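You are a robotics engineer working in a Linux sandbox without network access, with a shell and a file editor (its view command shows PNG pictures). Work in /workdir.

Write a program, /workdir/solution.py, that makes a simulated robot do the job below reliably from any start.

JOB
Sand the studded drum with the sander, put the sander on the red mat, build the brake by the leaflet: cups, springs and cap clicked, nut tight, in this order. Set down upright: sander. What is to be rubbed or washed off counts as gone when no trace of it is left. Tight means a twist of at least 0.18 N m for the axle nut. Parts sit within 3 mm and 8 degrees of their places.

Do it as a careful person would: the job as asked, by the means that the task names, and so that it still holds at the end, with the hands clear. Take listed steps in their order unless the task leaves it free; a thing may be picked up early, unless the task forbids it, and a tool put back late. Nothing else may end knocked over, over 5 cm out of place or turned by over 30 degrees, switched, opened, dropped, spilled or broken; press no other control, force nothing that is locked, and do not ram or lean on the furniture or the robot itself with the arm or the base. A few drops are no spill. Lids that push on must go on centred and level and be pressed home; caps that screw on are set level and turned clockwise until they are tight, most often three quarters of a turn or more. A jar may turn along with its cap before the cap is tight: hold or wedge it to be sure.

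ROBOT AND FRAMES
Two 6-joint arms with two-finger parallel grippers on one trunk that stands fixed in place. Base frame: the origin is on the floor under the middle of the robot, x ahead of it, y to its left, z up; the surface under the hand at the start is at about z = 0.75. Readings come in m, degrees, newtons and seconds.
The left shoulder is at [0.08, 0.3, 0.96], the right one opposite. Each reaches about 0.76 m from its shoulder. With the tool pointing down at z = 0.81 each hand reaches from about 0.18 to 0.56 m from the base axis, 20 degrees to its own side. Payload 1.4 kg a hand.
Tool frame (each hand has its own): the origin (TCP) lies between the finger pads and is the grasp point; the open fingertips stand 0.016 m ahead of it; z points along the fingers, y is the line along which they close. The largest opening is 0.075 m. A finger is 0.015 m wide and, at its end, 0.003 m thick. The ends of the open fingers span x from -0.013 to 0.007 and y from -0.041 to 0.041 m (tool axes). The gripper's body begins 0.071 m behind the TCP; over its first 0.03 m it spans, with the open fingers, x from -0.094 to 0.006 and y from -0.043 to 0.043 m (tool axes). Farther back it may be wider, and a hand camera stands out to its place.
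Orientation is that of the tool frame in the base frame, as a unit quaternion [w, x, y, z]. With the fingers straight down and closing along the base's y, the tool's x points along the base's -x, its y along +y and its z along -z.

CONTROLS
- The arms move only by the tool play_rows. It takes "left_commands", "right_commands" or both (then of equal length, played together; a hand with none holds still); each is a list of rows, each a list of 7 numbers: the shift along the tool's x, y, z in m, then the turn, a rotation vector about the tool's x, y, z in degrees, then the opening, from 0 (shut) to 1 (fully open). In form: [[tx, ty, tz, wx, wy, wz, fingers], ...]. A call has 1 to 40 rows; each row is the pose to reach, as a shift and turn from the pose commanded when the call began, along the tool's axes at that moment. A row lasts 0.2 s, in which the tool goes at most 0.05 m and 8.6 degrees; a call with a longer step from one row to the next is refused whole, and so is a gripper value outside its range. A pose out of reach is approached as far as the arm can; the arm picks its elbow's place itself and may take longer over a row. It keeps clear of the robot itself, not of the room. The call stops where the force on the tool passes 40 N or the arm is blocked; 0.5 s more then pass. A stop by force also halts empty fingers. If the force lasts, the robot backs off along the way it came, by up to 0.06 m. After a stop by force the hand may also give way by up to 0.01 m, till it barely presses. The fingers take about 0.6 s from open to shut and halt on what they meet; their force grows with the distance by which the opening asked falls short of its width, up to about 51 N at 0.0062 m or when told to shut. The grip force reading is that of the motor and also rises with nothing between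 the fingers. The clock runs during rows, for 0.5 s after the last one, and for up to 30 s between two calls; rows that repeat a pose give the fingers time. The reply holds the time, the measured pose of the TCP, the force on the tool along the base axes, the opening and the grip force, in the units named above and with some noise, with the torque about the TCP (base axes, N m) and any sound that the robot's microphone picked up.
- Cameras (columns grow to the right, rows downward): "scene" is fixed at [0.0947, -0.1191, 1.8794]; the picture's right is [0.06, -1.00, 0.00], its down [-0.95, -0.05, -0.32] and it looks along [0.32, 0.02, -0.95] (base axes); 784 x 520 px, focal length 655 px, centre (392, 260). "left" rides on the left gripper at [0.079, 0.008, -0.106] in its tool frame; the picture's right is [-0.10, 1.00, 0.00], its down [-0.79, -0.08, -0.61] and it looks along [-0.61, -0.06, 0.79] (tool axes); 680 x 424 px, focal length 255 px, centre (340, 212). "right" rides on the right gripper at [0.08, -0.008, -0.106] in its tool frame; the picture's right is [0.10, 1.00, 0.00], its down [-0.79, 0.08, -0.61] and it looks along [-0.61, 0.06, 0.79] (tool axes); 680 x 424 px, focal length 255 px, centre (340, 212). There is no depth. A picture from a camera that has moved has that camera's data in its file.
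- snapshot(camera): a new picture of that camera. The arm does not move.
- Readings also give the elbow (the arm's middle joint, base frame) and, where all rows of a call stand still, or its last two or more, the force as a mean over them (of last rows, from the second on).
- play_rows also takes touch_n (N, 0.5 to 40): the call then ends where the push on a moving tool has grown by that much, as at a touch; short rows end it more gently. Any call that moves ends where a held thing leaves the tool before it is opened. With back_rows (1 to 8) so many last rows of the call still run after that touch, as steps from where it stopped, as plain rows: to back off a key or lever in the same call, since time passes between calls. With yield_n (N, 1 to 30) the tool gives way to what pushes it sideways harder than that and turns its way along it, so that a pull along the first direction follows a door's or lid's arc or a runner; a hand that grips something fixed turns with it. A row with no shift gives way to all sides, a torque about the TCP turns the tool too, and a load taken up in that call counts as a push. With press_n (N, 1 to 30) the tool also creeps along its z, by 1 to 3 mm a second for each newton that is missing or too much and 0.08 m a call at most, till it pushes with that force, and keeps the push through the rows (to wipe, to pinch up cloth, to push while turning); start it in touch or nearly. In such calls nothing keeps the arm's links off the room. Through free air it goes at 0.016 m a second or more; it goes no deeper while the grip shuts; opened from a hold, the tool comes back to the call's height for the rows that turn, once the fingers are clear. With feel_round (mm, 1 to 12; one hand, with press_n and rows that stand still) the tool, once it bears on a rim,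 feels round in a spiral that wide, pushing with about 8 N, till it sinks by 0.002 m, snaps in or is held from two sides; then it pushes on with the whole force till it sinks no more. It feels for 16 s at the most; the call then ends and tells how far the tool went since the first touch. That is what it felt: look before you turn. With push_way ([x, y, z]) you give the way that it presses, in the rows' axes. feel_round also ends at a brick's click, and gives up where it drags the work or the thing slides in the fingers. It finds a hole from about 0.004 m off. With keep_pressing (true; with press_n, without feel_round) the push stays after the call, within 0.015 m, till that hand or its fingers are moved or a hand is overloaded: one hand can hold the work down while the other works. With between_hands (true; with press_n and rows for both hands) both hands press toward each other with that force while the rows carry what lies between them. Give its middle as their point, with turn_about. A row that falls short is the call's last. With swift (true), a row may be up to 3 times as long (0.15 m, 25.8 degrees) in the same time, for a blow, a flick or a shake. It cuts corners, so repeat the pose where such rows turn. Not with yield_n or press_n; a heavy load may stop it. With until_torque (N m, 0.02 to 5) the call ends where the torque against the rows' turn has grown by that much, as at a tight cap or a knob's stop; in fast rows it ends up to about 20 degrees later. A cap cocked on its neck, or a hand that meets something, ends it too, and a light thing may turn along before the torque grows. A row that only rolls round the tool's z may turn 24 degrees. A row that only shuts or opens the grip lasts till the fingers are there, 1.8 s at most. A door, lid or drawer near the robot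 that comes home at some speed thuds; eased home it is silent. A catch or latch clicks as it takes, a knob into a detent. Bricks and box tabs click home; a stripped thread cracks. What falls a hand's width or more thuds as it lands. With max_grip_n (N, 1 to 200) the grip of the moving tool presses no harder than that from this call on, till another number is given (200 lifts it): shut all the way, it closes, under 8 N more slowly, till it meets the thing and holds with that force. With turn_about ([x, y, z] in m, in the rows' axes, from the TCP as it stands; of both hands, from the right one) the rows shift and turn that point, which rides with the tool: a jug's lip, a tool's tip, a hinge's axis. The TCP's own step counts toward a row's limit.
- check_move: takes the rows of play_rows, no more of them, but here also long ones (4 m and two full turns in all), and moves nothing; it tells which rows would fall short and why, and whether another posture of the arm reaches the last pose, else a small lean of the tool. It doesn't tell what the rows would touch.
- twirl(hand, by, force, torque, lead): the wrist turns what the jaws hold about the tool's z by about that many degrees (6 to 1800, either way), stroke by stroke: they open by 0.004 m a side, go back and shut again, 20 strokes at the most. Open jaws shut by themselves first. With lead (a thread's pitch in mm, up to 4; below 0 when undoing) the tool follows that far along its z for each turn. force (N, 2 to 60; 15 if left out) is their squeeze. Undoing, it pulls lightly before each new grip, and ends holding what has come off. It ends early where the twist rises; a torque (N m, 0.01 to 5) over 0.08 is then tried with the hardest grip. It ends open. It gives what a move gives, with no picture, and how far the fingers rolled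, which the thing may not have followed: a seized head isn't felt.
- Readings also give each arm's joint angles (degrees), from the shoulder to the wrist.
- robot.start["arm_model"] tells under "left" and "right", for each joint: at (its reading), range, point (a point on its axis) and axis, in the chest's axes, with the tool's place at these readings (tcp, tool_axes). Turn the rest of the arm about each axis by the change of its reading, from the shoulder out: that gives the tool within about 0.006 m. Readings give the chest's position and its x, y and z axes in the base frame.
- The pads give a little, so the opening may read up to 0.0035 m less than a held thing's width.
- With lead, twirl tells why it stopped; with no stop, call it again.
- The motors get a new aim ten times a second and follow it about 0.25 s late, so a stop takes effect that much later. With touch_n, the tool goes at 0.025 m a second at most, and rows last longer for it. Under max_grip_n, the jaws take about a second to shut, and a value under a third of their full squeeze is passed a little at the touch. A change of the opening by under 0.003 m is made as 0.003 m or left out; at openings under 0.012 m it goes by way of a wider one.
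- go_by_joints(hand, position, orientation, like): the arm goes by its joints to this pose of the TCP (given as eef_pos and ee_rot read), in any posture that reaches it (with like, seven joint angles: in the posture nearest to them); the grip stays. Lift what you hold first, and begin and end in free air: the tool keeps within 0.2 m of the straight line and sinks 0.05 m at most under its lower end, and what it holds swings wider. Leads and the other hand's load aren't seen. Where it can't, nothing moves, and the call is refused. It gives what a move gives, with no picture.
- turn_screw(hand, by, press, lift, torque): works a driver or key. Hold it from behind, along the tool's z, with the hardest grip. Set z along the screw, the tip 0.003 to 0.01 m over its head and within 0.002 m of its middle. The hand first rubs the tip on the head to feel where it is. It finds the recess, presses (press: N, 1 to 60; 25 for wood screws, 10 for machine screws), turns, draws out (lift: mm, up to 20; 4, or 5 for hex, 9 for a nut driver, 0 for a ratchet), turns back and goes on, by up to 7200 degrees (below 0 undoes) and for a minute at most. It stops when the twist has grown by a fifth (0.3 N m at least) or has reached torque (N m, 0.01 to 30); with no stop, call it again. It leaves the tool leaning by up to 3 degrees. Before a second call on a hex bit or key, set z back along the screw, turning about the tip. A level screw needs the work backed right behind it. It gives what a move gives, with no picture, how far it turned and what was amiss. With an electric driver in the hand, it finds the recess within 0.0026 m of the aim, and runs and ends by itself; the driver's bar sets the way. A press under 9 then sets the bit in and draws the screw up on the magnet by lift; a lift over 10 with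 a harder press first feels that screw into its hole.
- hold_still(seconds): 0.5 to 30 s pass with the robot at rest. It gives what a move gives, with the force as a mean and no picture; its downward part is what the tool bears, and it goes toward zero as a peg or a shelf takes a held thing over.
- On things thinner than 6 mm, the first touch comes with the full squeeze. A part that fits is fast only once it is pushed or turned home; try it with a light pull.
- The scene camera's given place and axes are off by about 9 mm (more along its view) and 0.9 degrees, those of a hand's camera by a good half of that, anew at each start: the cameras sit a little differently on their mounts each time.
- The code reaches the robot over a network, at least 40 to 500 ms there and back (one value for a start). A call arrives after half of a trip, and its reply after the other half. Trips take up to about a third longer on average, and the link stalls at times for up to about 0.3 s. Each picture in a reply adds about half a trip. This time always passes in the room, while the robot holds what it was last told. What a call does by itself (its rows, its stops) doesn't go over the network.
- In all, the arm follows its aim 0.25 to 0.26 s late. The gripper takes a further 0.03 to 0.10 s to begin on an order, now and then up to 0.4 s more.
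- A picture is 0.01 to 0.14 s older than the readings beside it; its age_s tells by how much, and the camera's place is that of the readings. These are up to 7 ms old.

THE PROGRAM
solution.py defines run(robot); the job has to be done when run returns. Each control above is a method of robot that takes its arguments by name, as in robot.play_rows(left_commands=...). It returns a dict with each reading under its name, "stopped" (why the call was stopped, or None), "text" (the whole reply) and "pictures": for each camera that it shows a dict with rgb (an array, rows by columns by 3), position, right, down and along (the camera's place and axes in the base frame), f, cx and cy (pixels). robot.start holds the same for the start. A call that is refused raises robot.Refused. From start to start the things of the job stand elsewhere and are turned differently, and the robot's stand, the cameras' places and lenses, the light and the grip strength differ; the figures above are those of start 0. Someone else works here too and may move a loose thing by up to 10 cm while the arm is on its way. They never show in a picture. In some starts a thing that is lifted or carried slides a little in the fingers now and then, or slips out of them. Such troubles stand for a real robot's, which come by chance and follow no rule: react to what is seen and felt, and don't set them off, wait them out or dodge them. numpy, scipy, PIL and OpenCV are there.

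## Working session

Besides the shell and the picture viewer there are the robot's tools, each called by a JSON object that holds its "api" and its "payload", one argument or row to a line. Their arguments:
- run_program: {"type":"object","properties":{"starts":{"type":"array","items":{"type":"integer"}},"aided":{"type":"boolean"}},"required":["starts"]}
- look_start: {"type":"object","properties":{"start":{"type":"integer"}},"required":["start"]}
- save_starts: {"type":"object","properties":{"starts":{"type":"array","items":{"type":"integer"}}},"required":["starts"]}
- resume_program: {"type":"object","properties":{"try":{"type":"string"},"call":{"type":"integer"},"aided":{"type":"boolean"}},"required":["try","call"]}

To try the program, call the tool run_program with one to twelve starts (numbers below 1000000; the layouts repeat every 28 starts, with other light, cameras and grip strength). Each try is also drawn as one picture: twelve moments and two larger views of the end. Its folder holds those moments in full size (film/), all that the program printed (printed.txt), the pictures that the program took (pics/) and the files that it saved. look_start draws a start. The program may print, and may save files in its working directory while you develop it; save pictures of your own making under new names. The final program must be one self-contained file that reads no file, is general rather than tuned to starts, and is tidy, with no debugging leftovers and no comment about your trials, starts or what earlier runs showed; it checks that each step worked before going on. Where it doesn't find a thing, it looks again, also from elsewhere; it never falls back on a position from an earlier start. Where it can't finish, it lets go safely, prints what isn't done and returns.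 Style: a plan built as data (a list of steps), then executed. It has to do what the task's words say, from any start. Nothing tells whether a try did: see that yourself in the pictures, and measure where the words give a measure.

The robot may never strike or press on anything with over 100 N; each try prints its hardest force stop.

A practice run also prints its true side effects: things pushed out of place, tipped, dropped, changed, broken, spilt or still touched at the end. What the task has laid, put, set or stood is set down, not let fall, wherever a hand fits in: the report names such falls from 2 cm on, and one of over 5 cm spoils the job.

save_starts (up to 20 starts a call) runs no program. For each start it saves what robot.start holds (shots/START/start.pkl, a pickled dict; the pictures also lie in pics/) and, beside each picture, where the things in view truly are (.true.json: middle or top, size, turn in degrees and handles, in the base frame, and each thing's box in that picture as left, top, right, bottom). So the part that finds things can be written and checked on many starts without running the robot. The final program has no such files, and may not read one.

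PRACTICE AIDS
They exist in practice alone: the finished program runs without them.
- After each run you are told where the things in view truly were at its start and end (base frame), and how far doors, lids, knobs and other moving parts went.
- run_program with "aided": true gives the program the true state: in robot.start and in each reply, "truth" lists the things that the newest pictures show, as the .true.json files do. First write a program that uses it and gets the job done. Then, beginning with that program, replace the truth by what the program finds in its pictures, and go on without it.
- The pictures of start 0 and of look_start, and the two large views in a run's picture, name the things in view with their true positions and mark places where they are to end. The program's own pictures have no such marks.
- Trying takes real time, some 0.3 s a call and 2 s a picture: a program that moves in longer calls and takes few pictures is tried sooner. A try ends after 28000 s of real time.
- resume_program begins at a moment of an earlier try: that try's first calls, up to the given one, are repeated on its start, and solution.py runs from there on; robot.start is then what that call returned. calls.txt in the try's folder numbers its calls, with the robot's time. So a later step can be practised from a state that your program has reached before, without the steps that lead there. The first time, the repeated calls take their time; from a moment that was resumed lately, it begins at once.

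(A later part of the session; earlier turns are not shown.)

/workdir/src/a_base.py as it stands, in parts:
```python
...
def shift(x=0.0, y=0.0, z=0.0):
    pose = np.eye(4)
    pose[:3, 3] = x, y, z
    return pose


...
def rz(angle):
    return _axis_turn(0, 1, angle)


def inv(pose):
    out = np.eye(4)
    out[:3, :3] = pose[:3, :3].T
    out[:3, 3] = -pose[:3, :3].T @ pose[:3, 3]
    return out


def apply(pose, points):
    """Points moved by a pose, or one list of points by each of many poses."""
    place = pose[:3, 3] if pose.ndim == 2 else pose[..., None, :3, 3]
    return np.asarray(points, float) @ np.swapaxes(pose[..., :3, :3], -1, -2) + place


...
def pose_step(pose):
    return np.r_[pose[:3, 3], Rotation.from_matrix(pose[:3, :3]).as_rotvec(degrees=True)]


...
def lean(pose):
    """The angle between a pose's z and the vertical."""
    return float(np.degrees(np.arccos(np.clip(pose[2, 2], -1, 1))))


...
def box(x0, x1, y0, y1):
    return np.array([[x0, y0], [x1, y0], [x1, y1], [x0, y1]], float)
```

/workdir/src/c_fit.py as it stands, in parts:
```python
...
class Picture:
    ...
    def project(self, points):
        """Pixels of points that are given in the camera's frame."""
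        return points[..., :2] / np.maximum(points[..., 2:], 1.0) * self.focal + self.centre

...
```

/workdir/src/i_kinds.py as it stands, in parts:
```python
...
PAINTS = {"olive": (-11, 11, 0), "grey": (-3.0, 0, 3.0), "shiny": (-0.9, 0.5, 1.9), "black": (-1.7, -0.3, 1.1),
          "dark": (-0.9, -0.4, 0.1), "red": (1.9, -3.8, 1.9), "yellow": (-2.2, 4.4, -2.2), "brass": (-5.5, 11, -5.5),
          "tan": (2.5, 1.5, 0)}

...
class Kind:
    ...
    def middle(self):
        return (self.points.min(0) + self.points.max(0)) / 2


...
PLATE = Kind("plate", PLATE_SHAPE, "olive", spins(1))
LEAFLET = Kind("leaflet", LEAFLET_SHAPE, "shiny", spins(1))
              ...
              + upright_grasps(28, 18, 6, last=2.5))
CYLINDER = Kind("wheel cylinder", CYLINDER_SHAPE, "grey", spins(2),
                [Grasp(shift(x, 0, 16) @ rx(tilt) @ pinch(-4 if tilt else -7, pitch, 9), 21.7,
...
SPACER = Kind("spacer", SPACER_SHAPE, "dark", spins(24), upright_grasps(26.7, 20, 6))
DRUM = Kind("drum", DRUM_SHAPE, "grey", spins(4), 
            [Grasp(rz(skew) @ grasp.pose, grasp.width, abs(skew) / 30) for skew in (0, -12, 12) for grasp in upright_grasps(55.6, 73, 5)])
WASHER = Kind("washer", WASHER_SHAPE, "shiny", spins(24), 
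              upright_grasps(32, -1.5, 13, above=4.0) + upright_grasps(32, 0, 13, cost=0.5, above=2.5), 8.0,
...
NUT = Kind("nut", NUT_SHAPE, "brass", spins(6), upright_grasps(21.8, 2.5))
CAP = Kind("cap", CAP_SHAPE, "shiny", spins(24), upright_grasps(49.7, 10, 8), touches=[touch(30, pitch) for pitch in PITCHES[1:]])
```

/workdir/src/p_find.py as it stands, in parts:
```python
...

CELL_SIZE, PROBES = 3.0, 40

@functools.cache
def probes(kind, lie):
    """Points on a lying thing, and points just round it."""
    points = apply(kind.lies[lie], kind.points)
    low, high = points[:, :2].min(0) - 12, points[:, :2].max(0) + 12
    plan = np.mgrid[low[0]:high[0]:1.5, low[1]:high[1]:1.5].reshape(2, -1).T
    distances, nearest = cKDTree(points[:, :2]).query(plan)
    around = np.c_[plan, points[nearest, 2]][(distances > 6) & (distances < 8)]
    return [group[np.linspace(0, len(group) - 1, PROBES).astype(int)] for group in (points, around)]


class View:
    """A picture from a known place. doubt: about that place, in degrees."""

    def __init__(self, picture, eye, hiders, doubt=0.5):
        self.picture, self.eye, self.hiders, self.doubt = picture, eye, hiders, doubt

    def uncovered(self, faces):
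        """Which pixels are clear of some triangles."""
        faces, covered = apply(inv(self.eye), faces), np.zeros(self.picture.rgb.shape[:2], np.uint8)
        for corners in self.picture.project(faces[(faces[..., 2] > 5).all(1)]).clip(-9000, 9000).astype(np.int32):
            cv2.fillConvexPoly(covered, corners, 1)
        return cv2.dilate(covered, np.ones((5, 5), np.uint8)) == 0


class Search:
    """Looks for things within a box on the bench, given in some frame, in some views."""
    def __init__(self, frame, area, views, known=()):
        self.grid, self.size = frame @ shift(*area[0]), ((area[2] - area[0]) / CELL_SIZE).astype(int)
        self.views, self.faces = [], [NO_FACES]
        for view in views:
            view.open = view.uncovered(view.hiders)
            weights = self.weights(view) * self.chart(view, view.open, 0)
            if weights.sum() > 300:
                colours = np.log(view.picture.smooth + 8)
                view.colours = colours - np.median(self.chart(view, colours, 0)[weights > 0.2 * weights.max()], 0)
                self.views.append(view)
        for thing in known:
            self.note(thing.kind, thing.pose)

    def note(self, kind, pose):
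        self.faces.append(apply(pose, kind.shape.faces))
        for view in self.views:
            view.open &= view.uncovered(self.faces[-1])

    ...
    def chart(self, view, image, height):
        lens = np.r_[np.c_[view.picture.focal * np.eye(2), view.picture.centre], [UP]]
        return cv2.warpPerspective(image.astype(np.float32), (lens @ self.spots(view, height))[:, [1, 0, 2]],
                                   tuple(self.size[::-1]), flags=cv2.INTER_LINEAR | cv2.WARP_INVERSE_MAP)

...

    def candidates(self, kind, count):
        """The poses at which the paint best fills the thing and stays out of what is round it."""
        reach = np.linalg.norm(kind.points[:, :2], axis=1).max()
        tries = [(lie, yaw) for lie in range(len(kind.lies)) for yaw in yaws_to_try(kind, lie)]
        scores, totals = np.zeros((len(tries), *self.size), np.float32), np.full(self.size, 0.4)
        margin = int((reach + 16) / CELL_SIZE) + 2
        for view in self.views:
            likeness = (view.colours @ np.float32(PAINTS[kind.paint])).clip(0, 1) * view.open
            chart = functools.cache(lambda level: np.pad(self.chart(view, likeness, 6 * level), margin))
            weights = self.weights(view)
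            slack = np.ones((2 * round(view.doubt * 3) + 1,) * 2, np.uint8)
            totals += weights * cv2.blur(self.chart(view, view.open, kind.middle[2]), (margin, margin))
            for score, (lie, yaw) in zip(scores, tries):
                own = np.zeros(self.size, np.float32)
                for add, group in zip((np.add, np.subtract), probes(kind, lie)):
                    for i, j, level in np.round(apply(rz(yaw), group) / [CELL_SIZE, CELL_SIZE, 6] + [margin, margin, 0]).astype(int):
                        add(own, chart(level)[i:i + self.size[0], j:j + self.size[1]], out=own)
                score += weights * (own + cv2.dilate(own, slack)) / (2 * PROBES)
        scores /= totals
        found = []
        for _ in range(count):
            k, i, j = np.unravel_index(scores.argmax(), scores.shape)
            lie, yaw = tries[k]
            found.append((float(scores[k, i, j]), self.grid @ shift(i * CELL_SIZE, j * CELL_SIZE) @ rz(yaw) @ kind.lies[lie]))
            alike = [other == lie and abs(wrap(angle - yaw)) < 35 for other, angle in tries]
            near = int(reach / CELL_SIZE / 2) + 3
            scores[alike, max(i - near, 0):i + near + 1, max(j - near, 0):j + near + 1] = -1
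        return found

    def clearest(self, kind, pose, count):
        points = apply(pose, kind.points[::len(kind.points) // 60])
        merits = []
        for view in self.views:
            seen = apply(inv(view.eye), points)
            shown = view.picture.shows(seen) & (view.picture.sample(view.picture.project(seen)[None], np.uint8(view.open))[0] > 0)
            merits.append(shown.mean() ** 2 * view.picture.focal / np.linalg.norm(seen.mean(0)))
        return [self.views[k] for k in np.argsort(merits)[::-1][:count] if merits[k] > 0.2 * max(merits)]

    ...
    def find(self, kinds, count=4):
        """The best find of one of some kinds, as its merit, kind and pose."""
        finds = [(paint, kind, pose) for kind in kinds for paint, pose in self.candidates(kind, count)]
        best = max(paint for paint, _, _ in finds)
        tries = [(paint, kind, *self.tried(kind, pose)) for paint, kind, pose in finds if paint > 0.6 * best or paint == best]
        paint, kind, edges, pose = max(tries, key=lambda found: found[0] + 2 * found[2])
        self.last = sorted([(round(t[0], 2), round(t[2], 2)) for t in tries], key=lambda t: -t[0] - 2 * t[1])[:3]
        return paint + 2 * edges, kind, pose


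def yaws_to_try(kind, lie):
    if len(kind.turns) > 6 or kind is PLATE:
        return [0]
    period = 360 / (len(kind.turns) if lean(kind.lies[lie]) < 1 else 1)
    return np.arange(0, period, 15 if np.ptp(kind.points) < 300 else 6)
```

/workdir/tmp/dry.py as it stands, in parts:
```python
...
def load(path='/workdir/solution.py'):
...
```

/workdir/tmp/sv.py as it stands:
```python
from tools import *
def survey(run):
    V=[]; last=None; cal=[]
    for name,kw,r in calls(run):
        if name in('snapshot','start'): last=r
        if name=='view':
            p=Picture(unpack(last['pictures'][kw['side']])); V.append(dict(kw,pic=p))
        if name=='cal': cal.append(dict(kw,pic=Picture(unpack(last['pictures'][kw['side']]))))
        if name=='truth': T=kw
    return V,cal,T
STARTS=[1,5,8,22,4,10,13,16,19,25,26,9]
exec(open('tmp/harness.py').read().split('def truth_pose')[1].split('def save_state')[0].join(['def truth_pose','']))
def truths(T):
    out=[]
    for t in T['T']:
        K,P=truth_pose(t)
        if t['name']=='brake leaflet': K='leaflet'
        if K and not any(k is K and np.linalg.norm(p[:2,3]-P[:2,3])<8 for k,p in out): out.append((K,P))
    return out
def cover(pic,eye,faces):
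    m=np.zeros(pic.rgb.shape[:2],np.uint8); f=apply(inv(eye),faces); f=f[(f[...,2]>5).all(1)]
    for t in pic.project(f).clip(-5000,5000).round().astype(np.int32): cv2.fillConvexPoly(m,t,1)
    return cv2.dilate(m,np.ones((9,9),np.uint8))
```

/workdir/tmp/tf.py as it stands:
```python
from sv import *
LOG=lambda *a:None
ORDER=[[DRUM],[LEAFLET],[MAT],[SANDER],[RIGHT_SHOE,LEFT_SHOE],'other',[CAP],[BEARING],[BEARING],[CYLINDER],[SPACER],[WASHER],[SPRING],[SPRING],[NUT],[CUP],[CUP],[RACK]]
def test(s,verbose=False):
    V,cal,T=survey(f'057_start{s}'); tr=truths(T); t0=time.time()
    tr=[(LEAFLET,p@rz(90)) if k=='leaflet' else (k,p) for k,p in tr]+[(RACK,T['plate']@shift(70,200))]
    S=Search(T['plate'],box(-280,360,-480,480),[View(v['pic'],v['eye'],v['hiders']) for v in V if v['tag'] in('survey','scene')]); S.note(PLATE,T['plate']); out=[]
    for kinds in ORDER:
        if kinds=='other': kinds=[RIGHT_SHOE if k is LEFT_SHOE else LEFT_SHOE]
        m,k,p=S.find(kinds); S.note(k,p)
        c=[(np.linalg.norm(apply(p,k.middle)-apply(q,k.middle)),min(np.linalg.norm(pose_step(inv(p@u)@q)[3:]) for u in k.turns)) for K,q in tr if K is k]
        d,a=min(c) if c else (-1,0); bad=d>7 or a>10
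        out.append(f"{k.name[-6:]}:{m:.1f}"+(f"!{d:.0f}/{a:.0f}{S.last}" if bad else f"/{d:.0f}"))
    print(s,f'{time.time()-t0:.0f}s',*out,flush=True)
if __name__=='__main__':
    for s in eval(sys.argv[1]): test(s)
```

```bash
cd /workdir && tmp/e <<'E'
cut('src/p_find.py','    def candidates(self','    def clearest(','''    def candidates(self, kind, count):
        """The poses at which the paint best fills the thing and stays out of what is round it."""
        reach = np.linalg.norm(kind.points[:, :2] - kind.middle[:2], axis=1).max()
        margin = int((reach + 16) / CELL_SIZE) + 2
        likenesses = [np.dstack([(view.colours @ np.float32(PAINTS[kind.paint])).clip(0, 1) * view.open, view.open])
                      for view in self.views]

        @functools.cache
        def layer(level):
            sums = sum(self.chart(view, likeness, 6 * level) * view.weights[..., None]
                       for view, likeness in zip(self.views, likenesses))
            return np.pad(sums[..., 0] / (sums[..., 1] + 0.15), margin)

        tries = [rz(yaw) @ shift(*-apply(lie, kind.middle)[:2]) @ lie for lie in kind.lies for yaw in yaws_to_try(kind, lie)]
        scores = np.zeros((len(tries), *self.size), np.float32)
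        for score, pose in zip(scores, tries):
            for sign, group in zip((1, -1), probes(kind)):
                for i, j, level in np.round(apply(pose, group) / [CELL_SIZE, CELL_SIZE, 6] + [margin, margin, 0]).astype(int):
                    score += sign / PROBES * layer(max(level, 0))[i:i + self.size[0], j:j + self.size[1]]
        found = []
        for _ in range(count):
            k, i, j = np.unravel_index(scores.argmax(), scores.shape)
            found.append((float(scores[k, i, j]), self.grid @ shift(i * CELL_SIZE, j * CELL_SIZE) @ tries[k]))
            alike = [np.linalg.norm(pose_step(inv(tries[k]) @ pose)[3:]) < 35 for pose in tries]
            near = int(reach / CELL_SIZE / 2) + 3
            scores[alike, max(i - near, 0):i + near + 1, max(j - near, 0):j + near + 1] = -1
        return found

''')
cut('src/p_find.py','def probes(','class View','''def probes(kind):
    """Points on a thing, and points just round it."""
    points = kind.points
    low, high = points[:, :2].min(0) - 12, points[:, :2].max(0) + 12
    plan = np.mgrid[low[0]:high[0]:1.5, low[1]:high[1]:1.5].reshape(2, -1).T
    distances, nearest = cKDTree(points[:, :2]).query(plan)
    around = np.c_[plan, points[nearest, 2]][(distances > 6) & (distances < 8)]
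    return [group[np.linspace(0, len(group) - 1, PROBES).astype(int)] for group in (points, around)]


''')
sub('src/p_find.py','''            weights = self.weights(view) * self.chart(view, view.open, 0)
''','''            view.weights = self.weights(view).astype(np.float32)
            weights = view.weights * self.chart(view, view.open, 0)
''')
sub('src/p_find.py','lean(kind.lies[lie])','lean(lie)')
sub('src/p_find.py','PROBES = 3.0, 40','PROBES = 3.0, 80')
sub('src/p_find.py',"round(t[2], 2))","round(float(t[2]), 2))")
sub('tmp/tf.py','[[DRUM],[LEAFLET],','[[LEAFLET],[DRUM],')
E
export OMP_NUM_THREADS=1; (python tmp/tf.py "[13,1,5]" & python tmp/tf.py "[8,4,10]"; wait)
```

```text
8 11s eaflet:2.1/2 drum:0.7!782/2[(0.38, 0.14), (0.35, 0.12), (0.3, 0.12)] ed mat:2.4/2 sander:1.9/3 t shoe:1.9/5 t shoe:1.6/6 cap:0.8!680/2[(0.25, 0.27), (0.28, 0.18), (0.25, 0.16)] earing:2.1/3 earing:2.0/3 linder:1.2!531/90[(0.58, 0.32), (0.51, 0.34), (0.52, 0.29)] spacer:1.9/1 washer:1.2!288/1[(0.34, 0.43), (0.33, 0.35), (0.27, 0.37)] spring:2.0/3 spring:1.5!12/72[(0.36, 0.57), (0.36, 0.57), (0.4, 0.48)] nut:1.8/1 cup:2.3/4 cup:1.9/5 rack:1.6/3
13 12s eaflet:2.0/-1 drum:0.6!772/9[(0.35, 0.12), (0.39, 0.09), (0.3, 0.12)] ed mat:2.4/2 sander:2.0/2 t shoe:1.8/3 t shoe:1.7/2 cap:0.8!599/3[(0.24, 0.28), (0.29, 0.18), (0.25, 0.16)] earing:2.0/2 earing:1.0!281/4[(0.3, 0.36), (0.33, 0.24), (0.28, 0.13)] linder:1.2!58/54[(0.5, 0.33), (0.58, 0.28), (0.49, 0.31)] spacer:1.8/2 washer:1.2!231/1[(0.29, 0.47), (0.32, 0.43), (0.35, 0.19)] spring:1.9!8/72[(0.48, 0.69), (0.5, 0.54), (0.32, 0.46)] spring:1.7/2 nut:2.0/0 cup:1.8/1 cup:1.5/2 rack:1.5/3
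1 10s eaflet:1.9/-1 drum:0.6!730/33[(0.35, 0.11), (0.32, 0.1), (0.29, 0.1)] ed mat:2.4/3 sander:1.9/3 t shoe:1.6/4 t shoe:1.5!11/12[(0.48, 0.51)] cap:1.8/2 earing:2.1/1 earing:2.0/1 linder:1.2!117/84[(0.44, 0.4), (0.5, 0.34), (0.43, 0.36)] spacer:1.9/2 washer:1.2!241/0[(0.28, 0.45), (0.45, 0.15)] spring:1.9/6 spring:1.7/5 nut:1.9/2 cup:1.9/2 cup:1.8/0 rack:1.7/2
4 11s eaflet:1.4/-1 drum:0.6!639/42[(0.25, 0.18), (0.23, 0.15), (0.27, 0.1)] ed mat:0.9!26/89[(0.35, 0.28), (0.42, 0.22), (0.34, 0.08)] sander:0.7!10/25[(0.25, 0.22), (0.19, 0.25), (0.2, 0.19)] t shoe:1.7!8/1[(0.36, 0.69), (0.37, 0.66), (0.42, 0.56)] t shoe:1.7/7 cap:0.8!257/3[(0.33, 0.23), (0.29, 0.23), (0.29, 0.21)] earing:2.0/6 earing:2.0/5 linder:1.1!528/6[(0.41, 0.36), (0.36, 0.32), (0.4, 0.29)] spacer:1.2!54/3[(0.14, 0.55), (0.17, 0.47), (0.15, 0.16)] washer:1.4/5 spring:1.6/1 spring:1.5!10/72[(0.28, 0.63), (0.45, 0.54), (0.31, 0.18)] nut:1.1!10/16[(0.48, 0.31), (0.34, 0.29)] cup:2.0/4 cup:2.0/4 rack:1.6/6
5 9s eaflet:2.1/-1 drum:1.6/4 ed mat:2.4/5 sander:1.9/3 t shoe:1.6/3 t shoe:1.6/1 cap:1.7/1 earing:2.1/2 earing:2.0/1 linder:1.2!241/70[(0.53, 0.32), (0.5, 0.3), (0.53, 0.28)] spacer:1.9/0 washer:0.9!243/1[(0.43, 0.24), (0.51, 0.18), (0.38, 0.15)] spring:1.9/5 spring:1.4!10/72[(0.31, 0.56), (0.41, 0.5)] nut:1.9/3 cup:2.1/2 cup:2.0/1 rack:1.1!47/1[(0.41, 0.36), (0.47, 0.22), (0.38, 0.21)]
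10 9s eaflet:2.0/-1 drum:0.6!748/8[(0.31, 0.14), (0.33, 0.12), (0.29, 0.11)] ed mat:2.3!8/0[(0.79, 0.78), (0.5, 0.09)] sander:1.9!8/0[(0.51, 0.71), (0.31, 0.39), (0.43, 0.32)] t shoe:1.6!10/2[(0.47, 0.59), (0.36, 0.62), (0.35, 0.59)] t shoe:1.6!10/1[(0.36, 0.62), (0.29, 0.45), (0.33, 0.3)] cap:1.6!7/5[(0.23, 0.7), (0.23, 0.3), (0.31, 0.15)] earing:2.2!7/1[(0.56, 0.82)] earing:1.6!15/5[(0.31, 0.67), (0.24, 0.35), (0.31, 0.26)] linder:1.3!347/64[(0.58, 0.34), (0.48, 0.37), (0.52, 0.34)] spacer:1.9!11/2[(0.39, 0.76)] washer:1.1!282/0[(0.29, 0.41), (0.27, 0.34), (0.44, 0.12)] spring:1.7!12/72[(0.45, 0.62), (0.39, 0.6), (0.51, 0.49)] spring:1.6!10/72[(0.39, 0.6), (0.36, 0.6), (0.46, 0.49)] nut:1.7!8/15[(0.64, 0.55), (0.45, 0.3), (0.42, 0.28)] cup:2.3!9/5[(0.8, 0.76)] cup:1.2!542/5[(0.28, 0.48), (0.23, 0.47), (0.22, 0.43)] rack:1.6/0
```

```bash
cd /workdir && cat > tmp/crops.py <<'E'
from sv import *
def crops(starts,kinds,n=2,size=110):
    rows=[]
    for s in starts:
        V,cal,T=survey(f'057_start{s}'); tr=truths(T)
        S=Search(T['plate'],box(-280,360,-480,480),[View(v['pic'],v['eye'],v['hiders']) for v in V if v['tag'] in('survey','scene')]); S.note(PLATE,T['plate']); row=[]
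        for K in kinds:
            P=next((p for k,p in tr if k is K),None); vs=S.clearest(K,P,n) if P is not None else []
            for k in range(n):
                if k>=len(vs): row.append(np.zeros((size,size,3),np.uint8)); continue
                v=vs[k]; px=v.picture.project(apply(inv(v.eye)@P,K.points)); c=(px.min(0)+px.max(0))/2; r=np.ptp(px,axis=0).max()/2*1.3+6
                M=np.array([[2*r/size,0,c[0]-r],[0,2*r/size,c[1]-r]])
                im=cv2.warpAffine(v.picture.rgb[...,::-1],M,(size,size),flags=cv2.INTER_CUBIC|cv2.WARP_INVERSE_MAP)
                row.append(np.ascontiguousarray(im[::-1,::-1]))
        rows.append(np.hstack(row))
    cv2.imwrite('tmp/m1.png',np.vstack(rows))
if __name__=='__main__': crops(eval(sys.argv[1]),eval(sys.argv[2]))
E
python tmp/crops.py "[13,1,5,8,4,10]" "[DRUM,CAP,CYLINDER,WASHER,BEARING,NUT]"
```

```text
(no output)
```

View /workdir/tmp/m1.png

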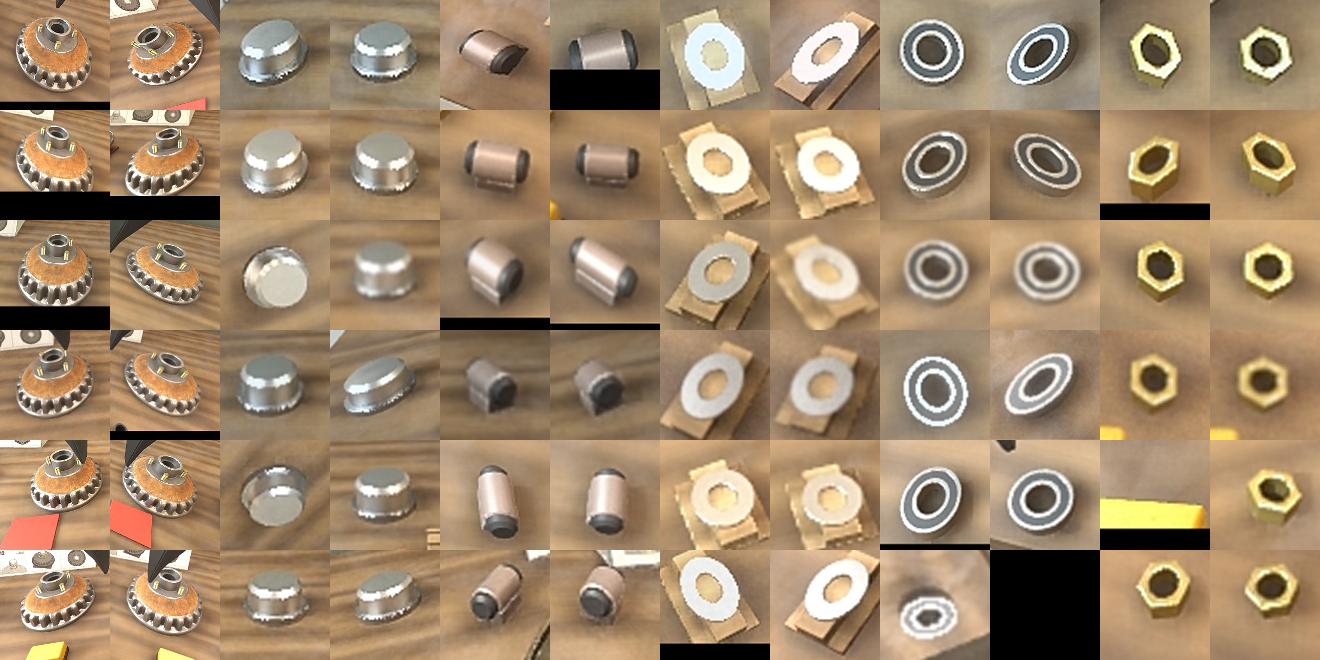

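```bash
cd /workdir && tmp/e <<'E'
sub('src/p_find.py','''        likenesses = [np.dstack([(view.colours @ np.float32(PAINTS[kind.paint])).clip(0, 1) * view.open, view.open])
                      for view in self.views]
''','''        mixes = np.float32([PAINTS[paint] for paint in kind.paint.split()])
        likenesses = [np.dstack([np.maximum.reduce([view.colours @ mix for mix in mixes]).clip(0, 1) * view.open, view.open])
                      for view in self.views]
''')
sub('src/i_kinds.py','DRUM_SHAPE, "grey"','DRUM_SHAPE, "grey rust"')
sub('src/i_kinds.py','WASHER_SHAPE, "shiny"','WASHER_SHAPE, "grey shiny"')
sub('src/i_kinds.py','CAP_SHAPE, "shiny"','CAP_SHAPE, "grey shiny"')
sub('src/i_kinds.py','CYLINDER_SHAPE, "grey"','CYLINDER_SHAPE, "grey dark"')
sub('src/i_kinds.py','"tan": (2.5, 1.5, 0)}','"tan": (2.5, 1.5, 0), "rust": (3.0, 0, -2.0)}')
sub('tmp/tf.py','bad=d>7 or a>10','bad=d>12 or a>20')
E
export OMP_NUM_THREADS=1; (python tmp/tf.py "[13,1,5,16,19,25]" & python tmp/tf.py "[8,10,26,9,22]"; wait)
```

```text
8 9s eaflet:2.1/2 drum:1.5/2 ed mat:2.4/2 sander:1.9/3 t shoe:1.9/5 t shoe:1.6/6 cap:1.8/6 earing:2.1/3 earing:2.0/3 linder:1.2!636/57[(0.49, 0.35), (0.52, 0.33), (0.49, 0.32)] spacer:1.0!341/1[(0.23, 0.4), (0.21, 0.33), (0.19, 0.33)] washer:2.3/3 spring:2.0/3 spring:1.5!12/72[(0.36, 0.57), (0.36, 0.57), (0.4, 0.48)] nut:1.8/1 cup:2.3/4 cup:1.9/5 rack:1.6/3
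13 10s eaflet:2.0/-1 drum:1.1/4 ed mat:2.4/2 sander:2.0/2 t shoe:1.8/3 t shoe:1.7/2 cap:1.8/1 earing:2.2/1 earing:2.0/2 linder:1.1!58/54[(0.46, 0.33), (0.55, 0.28), (0.53, 0.25)] spacer:1.8/2 washer:0.9!710/0[(0.61, 0.14), (0.38, 0.19), (0.4, 0.17)] spring:1.9!8/72[(0.48, 0.69), (0.5, 0.54), (0.32, 0.46)] spring:1.7/2 nut:2.0/0 cup:1.8/1 cup:1.5/2 rack:1.5/3
10 9s eaflet:2.0/-1 drum:1.5/10 ed mat:2.3/8 sander:1.9/8 t shoe:1.6/10 t shoe:1.6/10 cap:1.8/7 earing:2.2/7 earing:1.6!15/5[(0.31, 0.67), (0.31, 0.26), (0.41, 0.14)] linder:1.2!347/64[(0.49, 0.34), (0.48, 0.34), (0.49, 0.26)] spacer:1.9/11 washer:0.9!720/0[(0.58, 0.15), (0.38, 0.19), (0.4, 0.17)] spring:1.7!12/72[(0.45, 0.62), (0.39, 0.6), (0.51, 0.49)] spring:1.6!10/72[(0.39, 0.6), (0.36, 0.6), (0.46, 0.49)] nut:1.7/8 cup:2.3/9 cup:1.2!180/5[(0.23, 0.47), (0.2, 0.47), (0.19, 0.45)] rack:1.6/0
1 8s eaflet:1.9/-1 drum:1.6/2 ed mat:2.4/3 sander:1.9/3 t shoe:1.6/4 t shoe:1.5/11 cap:1.8/2 earing:2.1/1 earing:2.0/1 linder:1.1!116/24[(0.45, 0.35), (0.43, 0.33), (0.52, 0.28)] spacer:1.9/2 washer:1.0!113/0[(0.37, 0.29), (0.55, 0.16), (0.37, 0.22)] spring:1.9/6 spring:1.7/5 nut:1.9/2 cup:1.9/2 cup:1.8/0 rack:1.7/2
5 9s eaflet:2.1/-1 drum:1.7/4 ed mat:2.4/5 sander:1.9/3 t shoe:1.6/3 t shoe:1.6/1 cap:1.9/1 earing:2.1/2 earing:2.0/1 linder:1.1!244/70[(0.48, 0.32), (0.44, 0.34), (0.52, 0.25)] spacer:1.9/0 washer:0.9!244/0[(0.46, 0.23), (0.55, 0.18), (0.39, 0.19)] spring:1.9/5 spring:1.4!10/72[(0.31, 0.56), (0.41, 0.5)] nut:1.9/3 cup:2.1/2 cup:2.0/1 rack:1.1!47/1[(0.41, 0.36), (0.47, 0.22), (0.38, 0.21)]
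26 9s eaflet:2.1/-1 drum:1.7/1 ed mat:2.4/4 sander:1.9/3 t shoe:1.9/3 t shoe:1.7/5 cap:1.9/3 earing:2.1/1 earing:2.0/2 linder:1.2!209/55[(0.51, 0.33), (0.45, 0.33), (0.41, 0.33)] spacer:1.9/2 washer:2.2/0 spring:2.1/1 spring:1.8/4 nut:1.9/1 cup:1.8/2 cup:1.1!361/4[(0.17, 0.48), (0.17, 0.42), (0.16, 0.34)] rack:1.0!328/90[(0.38, 0.3), (0.44, 0.16), (0.37, 0.17)]
9 8s eaflet:1.2/-1 drum:0.7!28/12[(0.27, 0.21), (0.28, 0.14), (0.35, 0.1)] ed mat:2.4/3 sander:1.9/2 t shoe:1.9/4 t shoe:1.7/6 cap:1.8/5 earing:2.0/3 earing:1.9/4 linder:1.2!229/57[(0.54, 0.32), (0.46, 0.32), (0.49, 0.22)] spacer:1.9/4 washer:2.3/3 spring:1.7!9/72[(0.42, 0.64), (0.44, 0.55), (0.48, 0.48)] spring:1.6!11/72[(0.44, 0.55), (0.31, 0.48)] nut:1.9/2 cup:2.0/3 cup:1.8/4 rack:1.7/2
16 8s eaflet:2.0/-1 drum:1.1/4 ed mat:2.3/1 sander:1.7/1 t shoe:1.7/3 t shoe:1.7/2 cap:1.8/3 earing:2.1/2 earing:2.1/1 linder:1.2!544/71[(0.47, 0.34), (0.44, 0.32), (0.52, 0.26)] spacer:1.8/2 washer:0.9!719/0[(0.56, 0.16), (0.39, 0.2), (0.38, 0.19)] spring:1.9/3 spring:1.7/3 nut:1.8/1 cup:2.2/1 cup:1.8/2 rack:1.6/1
22 8s eaflet:1.3!40/2[(0.54, 0.37), (0.48, 0.25), (0.36, 0.27)] drum:1.5/4 ed mat:1.7/9 sander:1.6/6 t shoe:1.5/2 t shoe:1.2/8 cap:1.7/5 earing:2.0/5 earing:1.9/5 linder:1.3!189/68[(0.48, 0.4), (0.44, 0.37), (0.44, 0.22)] spacer:1.1!236/4[(0.18, 0.45), (0.28, 0.28), (0.22, 0.27)] washer:2.0/5 spring:2.1/4 spring:1.7!10/72[(0.47, 0.62), (0.5, 0.51), (0.31, 0.39)] nut:1.6/5 cup:1.2!138/3[(0.28, 0.46), (0.25, 0.35), (0.25, 0.33)] cup:1.1!343/4[(0.2, 0.43), (0.25, 0.35), (0.25, 0.33)] rack:0.8!351/0[(0.48, 0.18), (0.36, 0.13), (0.35, 0.13)]
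19 9s eaflet:2.0/-1 drum:1.5/4 ed mat:2.4/2 sander:1.8/3 t shoe:1.6/3 t shoe:1.2/5 cap:1.8/4 earing:2.1/2 earing:2.0/3 linder:1.1!302/71[(0.47, 0.34), (0.54, 0.24), (0.51, 0.24)] spacer:1.4/3 washer:0.8!719/0[(0.56, 0.14), (0.39, 0.2), (0.38, 0.17)] spring:1.9/2 spring:1.5!11/72[(0.4, 0.56), (0.36, 0.46)] nut:1.7/2 cup:1.9/3 cup:1.8/3 rack:0.7!317/1[(0.43, 0.13), (0.39, 0.14), (0.37, 0.12)]
25 8s eaflet:1.6/-1 drum:0.6!778/44[(0.35, 0.13), (0.31, 0.1), (0.31, 0.08)] ed mat:2.3/5 sander:1.9/7 t shoe:1.7/7 t shoe:1.7/6 cap:1.7/7 earing:2.1/5 earing:2.1/5 linder:1.4!378/72[(0.5, 0.47), (0.48, 0.46), (0.44, 0.26)] spacer:0.7!392/6[(0.17, 0.27), (0.2, 0.14), (0.17, 0.15)] washer:2.2/6 spring:1.9/3 spring:1.8/3 nut:1.9/5 cup:2.2/4 cup:2.1/5 rack:1.6/2
```

```bash
cd /workdir && tmp/e <<'E'
import json,glob,collections
C=collections.Counter()
for s in range(40):
    seen={}
    for f in glob.glob(f'shots/{s}/pics/*.true.json'):
        d=json.load(open(f)); d=d if isinstance(d,list) else d.get('things',d)
        for t in d: seen[(t['name'],tuple(t.get('centre',t.get('top',()))))]=t
    for t in seen.values():
        if 'centre' in t: C[t['name'],round(t.get('tilt',-1)/10)*10,round((t['centre'][2]-.75)*1000)]+=1
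for k in sorted(C): print(k,C[k],end='; ')
E
cat src/h_room.py src/k_route.py
```

```text
('axle nut', 0, 6) 38; ('axle washer', 0, 13) 40; ('cork-lined disc', 90, 69) 9; ('dust cap', 0, 15) 40; ('hold-down cup', 0, 6) 79; ('relined shoe', 0, 14) 40; ('relined shoe', 180, 14) 40; ('return spring', 0, 12) 17; ('return spring', 70, 4) 61; ('sander', 0, 18) 40; ('spacer tube', 0, 22) 40; ('studded drum', 0, 48) 40; ('wheel bearing', 0, 6) 79; ('wheel cylinder', 0, 13) 39; # ---------------------------------------------------------------------------------------------
# Room: what stands in the arms' way, and ways round it.
# ---------------------------------------------------------------------------------------------


def cloud(faces, spacing=3.0):
    """Points all over some triangles."""
    counts = np.ceil(np.linalg.norm(faces - np.roll(faces, 1, 1), axis=2).max(1) / spacing + 1e-6).astype(int)
    points = []
    for n in np.unique(counts):
        shares = np.array([(i, j, n - i - j) for i in range(n + 1) for j in range(n + 1 - i)]) / n
        points.append((shares @ faces[counts == n]).reshape(-1, 3))
    points = np.concatenate(points)
    return points[np.unique(np.round(points / spacing * 1.2).astype(int), axis=0, return_index=True)[1]]


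FINGER_CLOUDS = {s: np.r_[cloud(shape.faces[shape.faces[..., 2].min(1) > -4], 2.2), cloud(shape.faces, 7)]
                 for s, shape in FINGERS.items()}
FINGER_CORNERS = np.unique(FINGERS[1].faces.reshape(-1, 3), axis=0)
HAND_BALLS = np.array([(x, y, -86, 15) for x in np.linspace(-81, -7, 6) for y in np.linspace(-30, 30, 5)]
                      + [(x, y, -62, 9) for x in np.linspace(-72, -3, 6) for y in (-25, 25)]
                      + [(-44, y, z, 38) for y, z in ((-12, -115), (12, -115), (0, -140), (0, -166))]
                      + [(x, 0, -114, 14) for x in (10, 30, 50)] + [(84, y, -112, 24) for y in (-8, 8)], float)
ALL_ROUND = unit(cloud(prism(box(-1, 1, -1, 1), -1, 1, GREY).faces, 0.6))
ARM_RADIUS, WAY_MARGIN = 42.0, 18.0
PLATFORM = np.array([168.0, 132.0])   # x of the front edge and z of the top of the robot's own stand


def finger_points(opening):
    return np.concatenate([points + [0, s * opening / 2, 0] for s, points in FINGER_CLOUDS.items()])


def finger_height(poses, opening):
    """How high the fingers' lowest point is over the bench."""
    up = poses[..., 2, :3].copy()
    up[..., 1] = -np.abs(up[..., 1])
    return (up @ FINGER_CORNERS.T).min(-1) + up[..., 1] * opening / 2 + poses[..., 2, 3]


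def way_back(pose):
    """The way back from a pose of the tool: as upright as the jaws allow."""
    closing = pose[..., :3, 1]
    return unit(UP - closing * closing[..., 2:])


def backed(pose, distance):
    moved = pose.copy()
    moved[..., :3, 3] += way_back(pose) * distance
    return moved


def strain(joints):
    """The cost of a posture: near the arm's full stretch, near a joint's end, or far twisted."""
    room = np.minimum(joints - JOINT_RANGE[0], JOINT_RANGE[1] - joints)
    ends = (np.clip(1 - room / [20, 20, 35, 20, 20, 15], 0, 1) ** 2).sum(-1) * 3
    return np.nan_to_num(ends + np.abs(joints[..., 4] - 90) / 90 + np.abs(joints[..., 5]) / 150, nan=np.inf, posinf=np.inf)


class Room:
    """The obstacles for one hand, as points; load: points of what it holds, in the tool's frame."""

    def __init__(self, hand, points, load=np.zeros((0, 3))):
        self.side, self.load = hand.side, load
        self.unfoot, self.error = inv(hand.foot(hand.belief.mean)), hand.error(hand.belief.mean)
        self.tree = cKDTree(points, balanced_tree=False, compact_nodes=True)

    def gap(self, points, radii=0.0, far=20.0):
        bound = far + np.max(radii)
        distances = self.tree.query(points, eps=0.05, distance_upper_bound=bound)[0]
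        return (distances.clip(0, bound) - radii).min(-1, initial=far)

    def joints(self, poses):
        """The joint angles for poses; NaN where the arm cannot take them or the hand meets the robot or the bench."""
        joints = inverse(self.side, self.unfoot @ poses)
        both = np.stack([joints, joints - self.error])
        fits = np.asarray(((both > JOINT_RANGE[0] + 2) & (both < JOINT_RANGE[1] - 2)).all((0, -1)))
        centres, radii = apply(poses[fits], HAND_BALLS[:, :3]), HAND_BALLS[:, 3]
        stand = np.linalg.norm(np.maximum(centres[..., ::2] - PLATFORM, 0), axis=-1)
        foot = np.linalg.norm(np.maximum(centres - shoulder(self.side), [-np.inf, -np.inf, 0]), axis=-1) - 108
        fits[fits] = (np.minimum.reduce([stand, foot, centres[..., 2] + 8]) - radii).min(-1) > 3
        return np.where(fits[..., None], joints, np.nan)

    def arm_gap(self, poses, joints):
        elbow, wrist, swing = (link[..., :3, 3] for link in link_poses(self.side, joints)[2:5])
        centres = np.concatenate([np.linspace(elbow, wrist, 8), np.linspace(wrist, swing, 3)[1:]])
        return np.minimum(self.gap(np.moveaxis(centres, 0, -2), ARM_RADIUS),
                          self.gap(apply(poses, HAND_BALLS[:, :3]), HAND_BALLS[:, 3]))

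    def free(self, poses, opening):
        """The least free space round the arm, the fingers and the load, for each of some poses."""
        joints = self.joints(poses)
        points = apply(poses, np.r_[finger_points(opening)[::3], self.load])
        gaps = np.minimum.reduce([self.arm_gap(poses, np.nan_to_num(joints)), self.gap(points), points[..., 2].min(-1)])
        return np.where(np.isnan(joints).any(-1), -100.0, gaps)

    def bounds(self, poses, opening):
        """What speaks against the tool's being at poses, as far as the arm and the bench go."""
        height = finger_height(poses, opening)
        costs, open_ones = np.full(height.shape, np.inf), (height > -0.6) & (poses[..., 2, 2] < -0.1)
        costs[open_ones] = strain(self.joints(poses[open_ones])) + np.clip(1 - height[open_ones] / 1.5, 0, None) / 2
        open_ones = costs < np.inf
        costs[open_ones] += np.where(np.isnan(self.joints(backed(poses[open_ones], 25))).any(-1), np.inf, 0)
        return costs

    def crowding(self, pose, opening):
        """What speaks against a pose, and the way to it, for the things around."""
        arm = self.arm_gap(pose, self.joints(pose))
        if arm < 3:
            return np.inf
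        fingers = self.gap(apply(np.stack([pose, backed(pose, 10)]), finger_points(opening)), far=6).min()
        return np.inf if fingers < 1.4 else 2 * max(1 - arm / 15, 0) + 2 * max(1 - fingers / 5, 0)

    def raised(self, pose, height, opening=None):
        """The pose at no less than a height, moved aside as far as the arm and, given an opening, the room need."""
        asides = np.r_[[[0, 0]], *(ring(radius, 8) for radius in (15, 35, 60, 100, 140))]
        outward = rz(heading(pose[:3, 3] - shoulder(self.side)))
        poses = np.repeat(pose[None], len(asides), 0)
        poses[:, :3, 3] += apply(outward, np.c_[asides, np.full(len(asides), max(height - pose[2, 3], 0))])
        costs = np.linalg.norm(asides, axis=1) + np.where(np.isnan(self.joints(poses)).any(1), np.inf, 0)
        near = np.argsort(costs, kind="stable")[:17]
        if opening is not None and costs[near[0]] < np.inf:
            costs[near] -= 4 * self.free(poses[near], opening)
        return poses[near[costs[near].argmin()]] if costs[near[0]] < np.inf else pose

    def clear_of(self, pose, distance):
        """The pose drawn back from a grasp by a distance, or by as much of it as the arm can."""
        poses = np.array([backed(pose, share * distance) for share in (1, 0.85, 0.7, 0.5, 0.3, 0)])
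        return poses[np.isnan(self.joints(poses)).any(1).argmin()]

    def stretch(self, first, second):
        """Poses between two, evenly spread in the joints."""
        ends = inverse(self.side, self.unfoot @ np.stack([first, second]))
        if np.isnan(ends).any():
            return second[None]
        count = int(max(row_count(first, second, 20), np.abs(ends[1] - ends[0]).max() / 5)) + 1
        return inv(self.unfoot) @ forward(self.side, np.linspace(*ends, count + 1)[1:])

    def way(self, start, goal, opening):
        """Poses that lead to a goal, as low as the room allows; None if there is no way."""
        ends = np.stack([start, goal])
        spaces = self.free(ends, opening)
        if spaces[1] < -5:
            return None
        best, least = None, -15.0
        for height in [None, *np.arange(ends[:, 2, 3].min() + 25, 380, 25)]:
            stops = [start, goal] if height is None else [start, *(self.raised(end, height, opening) for end in ends), goal]
            poses = np.concatenate([self.stretch(*pair) for pair in itertools.pairwise(stops)])
            distances = np.linalg.norm(poses[:, None, :3, 3] - ends[:, :3, 3], axis=2)
            needed = np.where(spaces > -100, spaces - 3 + 0.25 * distances, np.where(distances < 30, -100, WAY_MARGIN))
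            gaps = self.free(poses, opening)
            spare = (gaps - needed.min(1).clip(None, WAY_MARGIN)).min()
            if spare >= 0:
                return poses
            if spare > least + 1 and gaps.min() > min(spaces.min() - 2, 3):
                best, least = poses, spare
        return best
# ---------------------------------------------------------------------------------------------
# Routes: which hand takes a thing by which grasp, and where it is set down for a new grasp.
# ---------------------------------------------------------------------------------------------

REGRASP_COST = 1.5
FREE_BENCH = box(-215, 100, -420, 340)   # in the plate's frame
BEARING_TOP, COIL_FLAT = 12.0, 4.8
ACROSS_BEARING = ((0, 6.5), (0, -6.5), (8, 0), (-8, 0))


@dataclass
class Leg:
    """One carry: the thing counts as lying at `source` for the grasp, and is put at `target`."""
    hand: Hand
    grasp: Grasp
    source: np.ndarray
    target: np.ndarray
    final: bool


class Holds:
    """The cost of holding a thing at each of some places by each hand and grasp; rough until it is checked."""

    def __init__(self, rooms, pairs, places, spare, costs=0.0, final=False):
        self.rooms, self.pairs, self.places = rooms, pairs, places
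        self.openings = np.minimum([grasp.width + spare for _, grasp in pairs], FULL_OPENING)
        self.tools = places[:, :, None] @ np.array([grasp.pose for _, grasp in pairs])
        self.tools[..., 2, 3] += [grasp.above * final for _, grasp in pairs]
        self.costs = np.zeros(self.tools.shape[:3]) + costs
        for hand, room in rooms.items():
            own = np.array([pair[0] is hand for pair in pairs])
            self.costs[..., own] += room.bounds(self.tools[:, :, own], self.openings[own])
        self.checked = self.costs == np.inf
        self.best = self.costs.min(1)

    def turn(self, place, pair):
        return self.costs[place, :, pair].argmin()

    def pose(self, place, pair):
        return self.places[place, self.turn(place, pair)]

    def check(self, place, pair):
        """Makes a cost exact; tells whether it was so already."""
        key = place, self.turn(place, pair), pair
        if self.checked[key]:
            return True
        self.costs[key] += self.rooms[self.pairs[pair][0]].crowding(self.tools[key], self.openings[pair]) - 0.15
        self.checked[key], self.best[place, pair] = True, self.costs[place, :, pair].min()
        return False


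def bench_spots(cell, thing, level):
    """Open places on the bench, each with its cost; level: the thing's pose as it lies there."""
    others = np.concatenate([apply(other.pose, other.kind.points[::4])[:, :2] for other in cell.things if other is not thing])
    size = np.linalg.norm(thing.kind.points - thing.kind.middle, axis=1).max()
    low, high = FREE_BENCH[0] + size / 3, FREE_BENCH[2] - size / 3
    grid = apply(cell.plate.pose, np.mgrid[low[0]:high[0]:15, low[1]:high[1]:15, 0:1].reshape(3, -1).T)[:, :2]
    space = cKDTree(others).query(grid)[0] - size
    reach = np.min([np.abs(np.linalg.norm(grid - shoulder(side)[:2], axis=1) - 380) for side in SIDES], 0)
    costs = np.clip(1 - space / 45, 0, None)
    level = shift(*-apply(level, thing.kind.middle)[:2]) @ level
    spots, taken = [], []
    for k in np.argsort(costs + reach / 400):
        if space[k] > 8 and len(taken) < 10 and all(np.linalg.norm(grid[k] - place) > 70 for place in taken):
            taken.append(grid[k])
            yaws = np.arange(0, 360 / (2 if thing.kind in (CYLINDER, SANDER) else 1), 30) if len(thing.kind.turns) < 4 else [0]
            spots += [(shift(*grid[k]) @ rz(yaw) @ level, costs[k]) for yaw in yaws]
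    return spots


def spots_for(cell, thing):
    """Where a thing can be set down for a new grasp."""
    kind = thing.kind
    lying = shift(z=5.2) @ rx(72) if kind is SPRING else shift(z=-kind.shape.faces[..., 2].min())
    spots = bench_spots(cell, thing, lying)
    if kind is CYLINDER:
        spots += [(cell.plate.pose @ shift(x, y, DECK) @ rz(yaw), 0.5)
                  for x in (-30, 30) for y in (-42, 42) for yaw in range(0, 180, 15)]
    if kind is SPRING:
        spots += [(shift(*apply(other.pose, [0, 0, BEARING_TOP + COIL_FLAT])) @ rz(yaw) @ shift(*aside) @ rx(roll), 0.3)
                  for other in cell.things if other.kind is BEARING and not other.holder
                  for roll, end in ((0, 180), (60, 360)) for yaw in range(0, end, 30) for aside in ACROSS_BEARING]
    return spots


def route(cell, thing, goals, grasps=None):
    """The first leg of the best way to bring a thing to one of some poses, fitting it by one of some grasps."""
    kind, holder = thing.kind, thing.holder
    rooms = {hand: cell.room(hand, [thing]) for hand in cell.hands}
    pairs = [(hand, grasp) for hand in cell.hands for grasp in kind.grasps]
    if holder in cell.hands:
        pairs.append((holder, replace(holder.grasp, pose=inv(thing.pose) @ holder.pose)))
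    own_costs = np.array([grasp.cost for _, grasp in pairs])
    last_costs = np.array([grasp.last for _, grasp in pairs])
    ends = Holds(rooms, pairs, np.array([goals]), 3, last_costs, True)
    first = Holds(rooms, pairs, (thing.pose @ kind.turns)[None], kind.spare, own_costs)
    if holder in cell.hands:
        first.costs[:], first.checked[:] = np.inf, True
        first.costs[0, 0, -1] = 0
        first.best = first.costs.min(1)
    spots, spot_costs = zip(*spots_for(cell, thing))
    stops = Holds(rooms, pairs, np.array(spots)[:, None] @ kind.turns, kind.spare)
    retake = np.where(np.arange(len(pairs)) < 2 * len(kind.grasps), own_costs, np.inf)
    for count in itertools.count():
        to_go, tables = ends.best[0], []
        for _ in range(3):
            takes = stops.best + (retake + to_go)
            puts = stops.best + (takes.min(1) + spot_costs + REGRASP_COST)[:, None]
            tables.append((to_go, takes, puts))
            to_go = np.minimum(to_go, puts.min(0))
        pair = (first.best[0] + to_go).argmin()
        total = first.best[0, pair] + to_go[pair]
        if total == np.inf:
            raise Failed(f"no way to bring the {kind.name}")
        steps = [(first, 0, pair)]
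        for direct, takes, puts in tables[::-1]:
            if puts[:, pair].min() < direct[pair]:
                spot = puts[:, pair].argmin()
                steps += [(stops, spot, pair), (stops, spot, takes[spot].argmin())]
                pair = steps[-1][2]
        steps.append((ends, 0, pair))
        if all([holds.check(place, pair) for holds, place, pair in steps]):
            holds, place, pair = steps[1]
            LOG("route", kind.name, total, count, *[f"{pairs[p][0].side[0]}{p % len(kind.grasps)}@{h.pose(s, p)[:3, 3].round().astype(int)}:{h.best[s, p]:.1f}" for h, s, p in steps])
            return Leg(*pairs[pair], first.pose(0, pair), holds.pose(place, pair), holds is ends)
```

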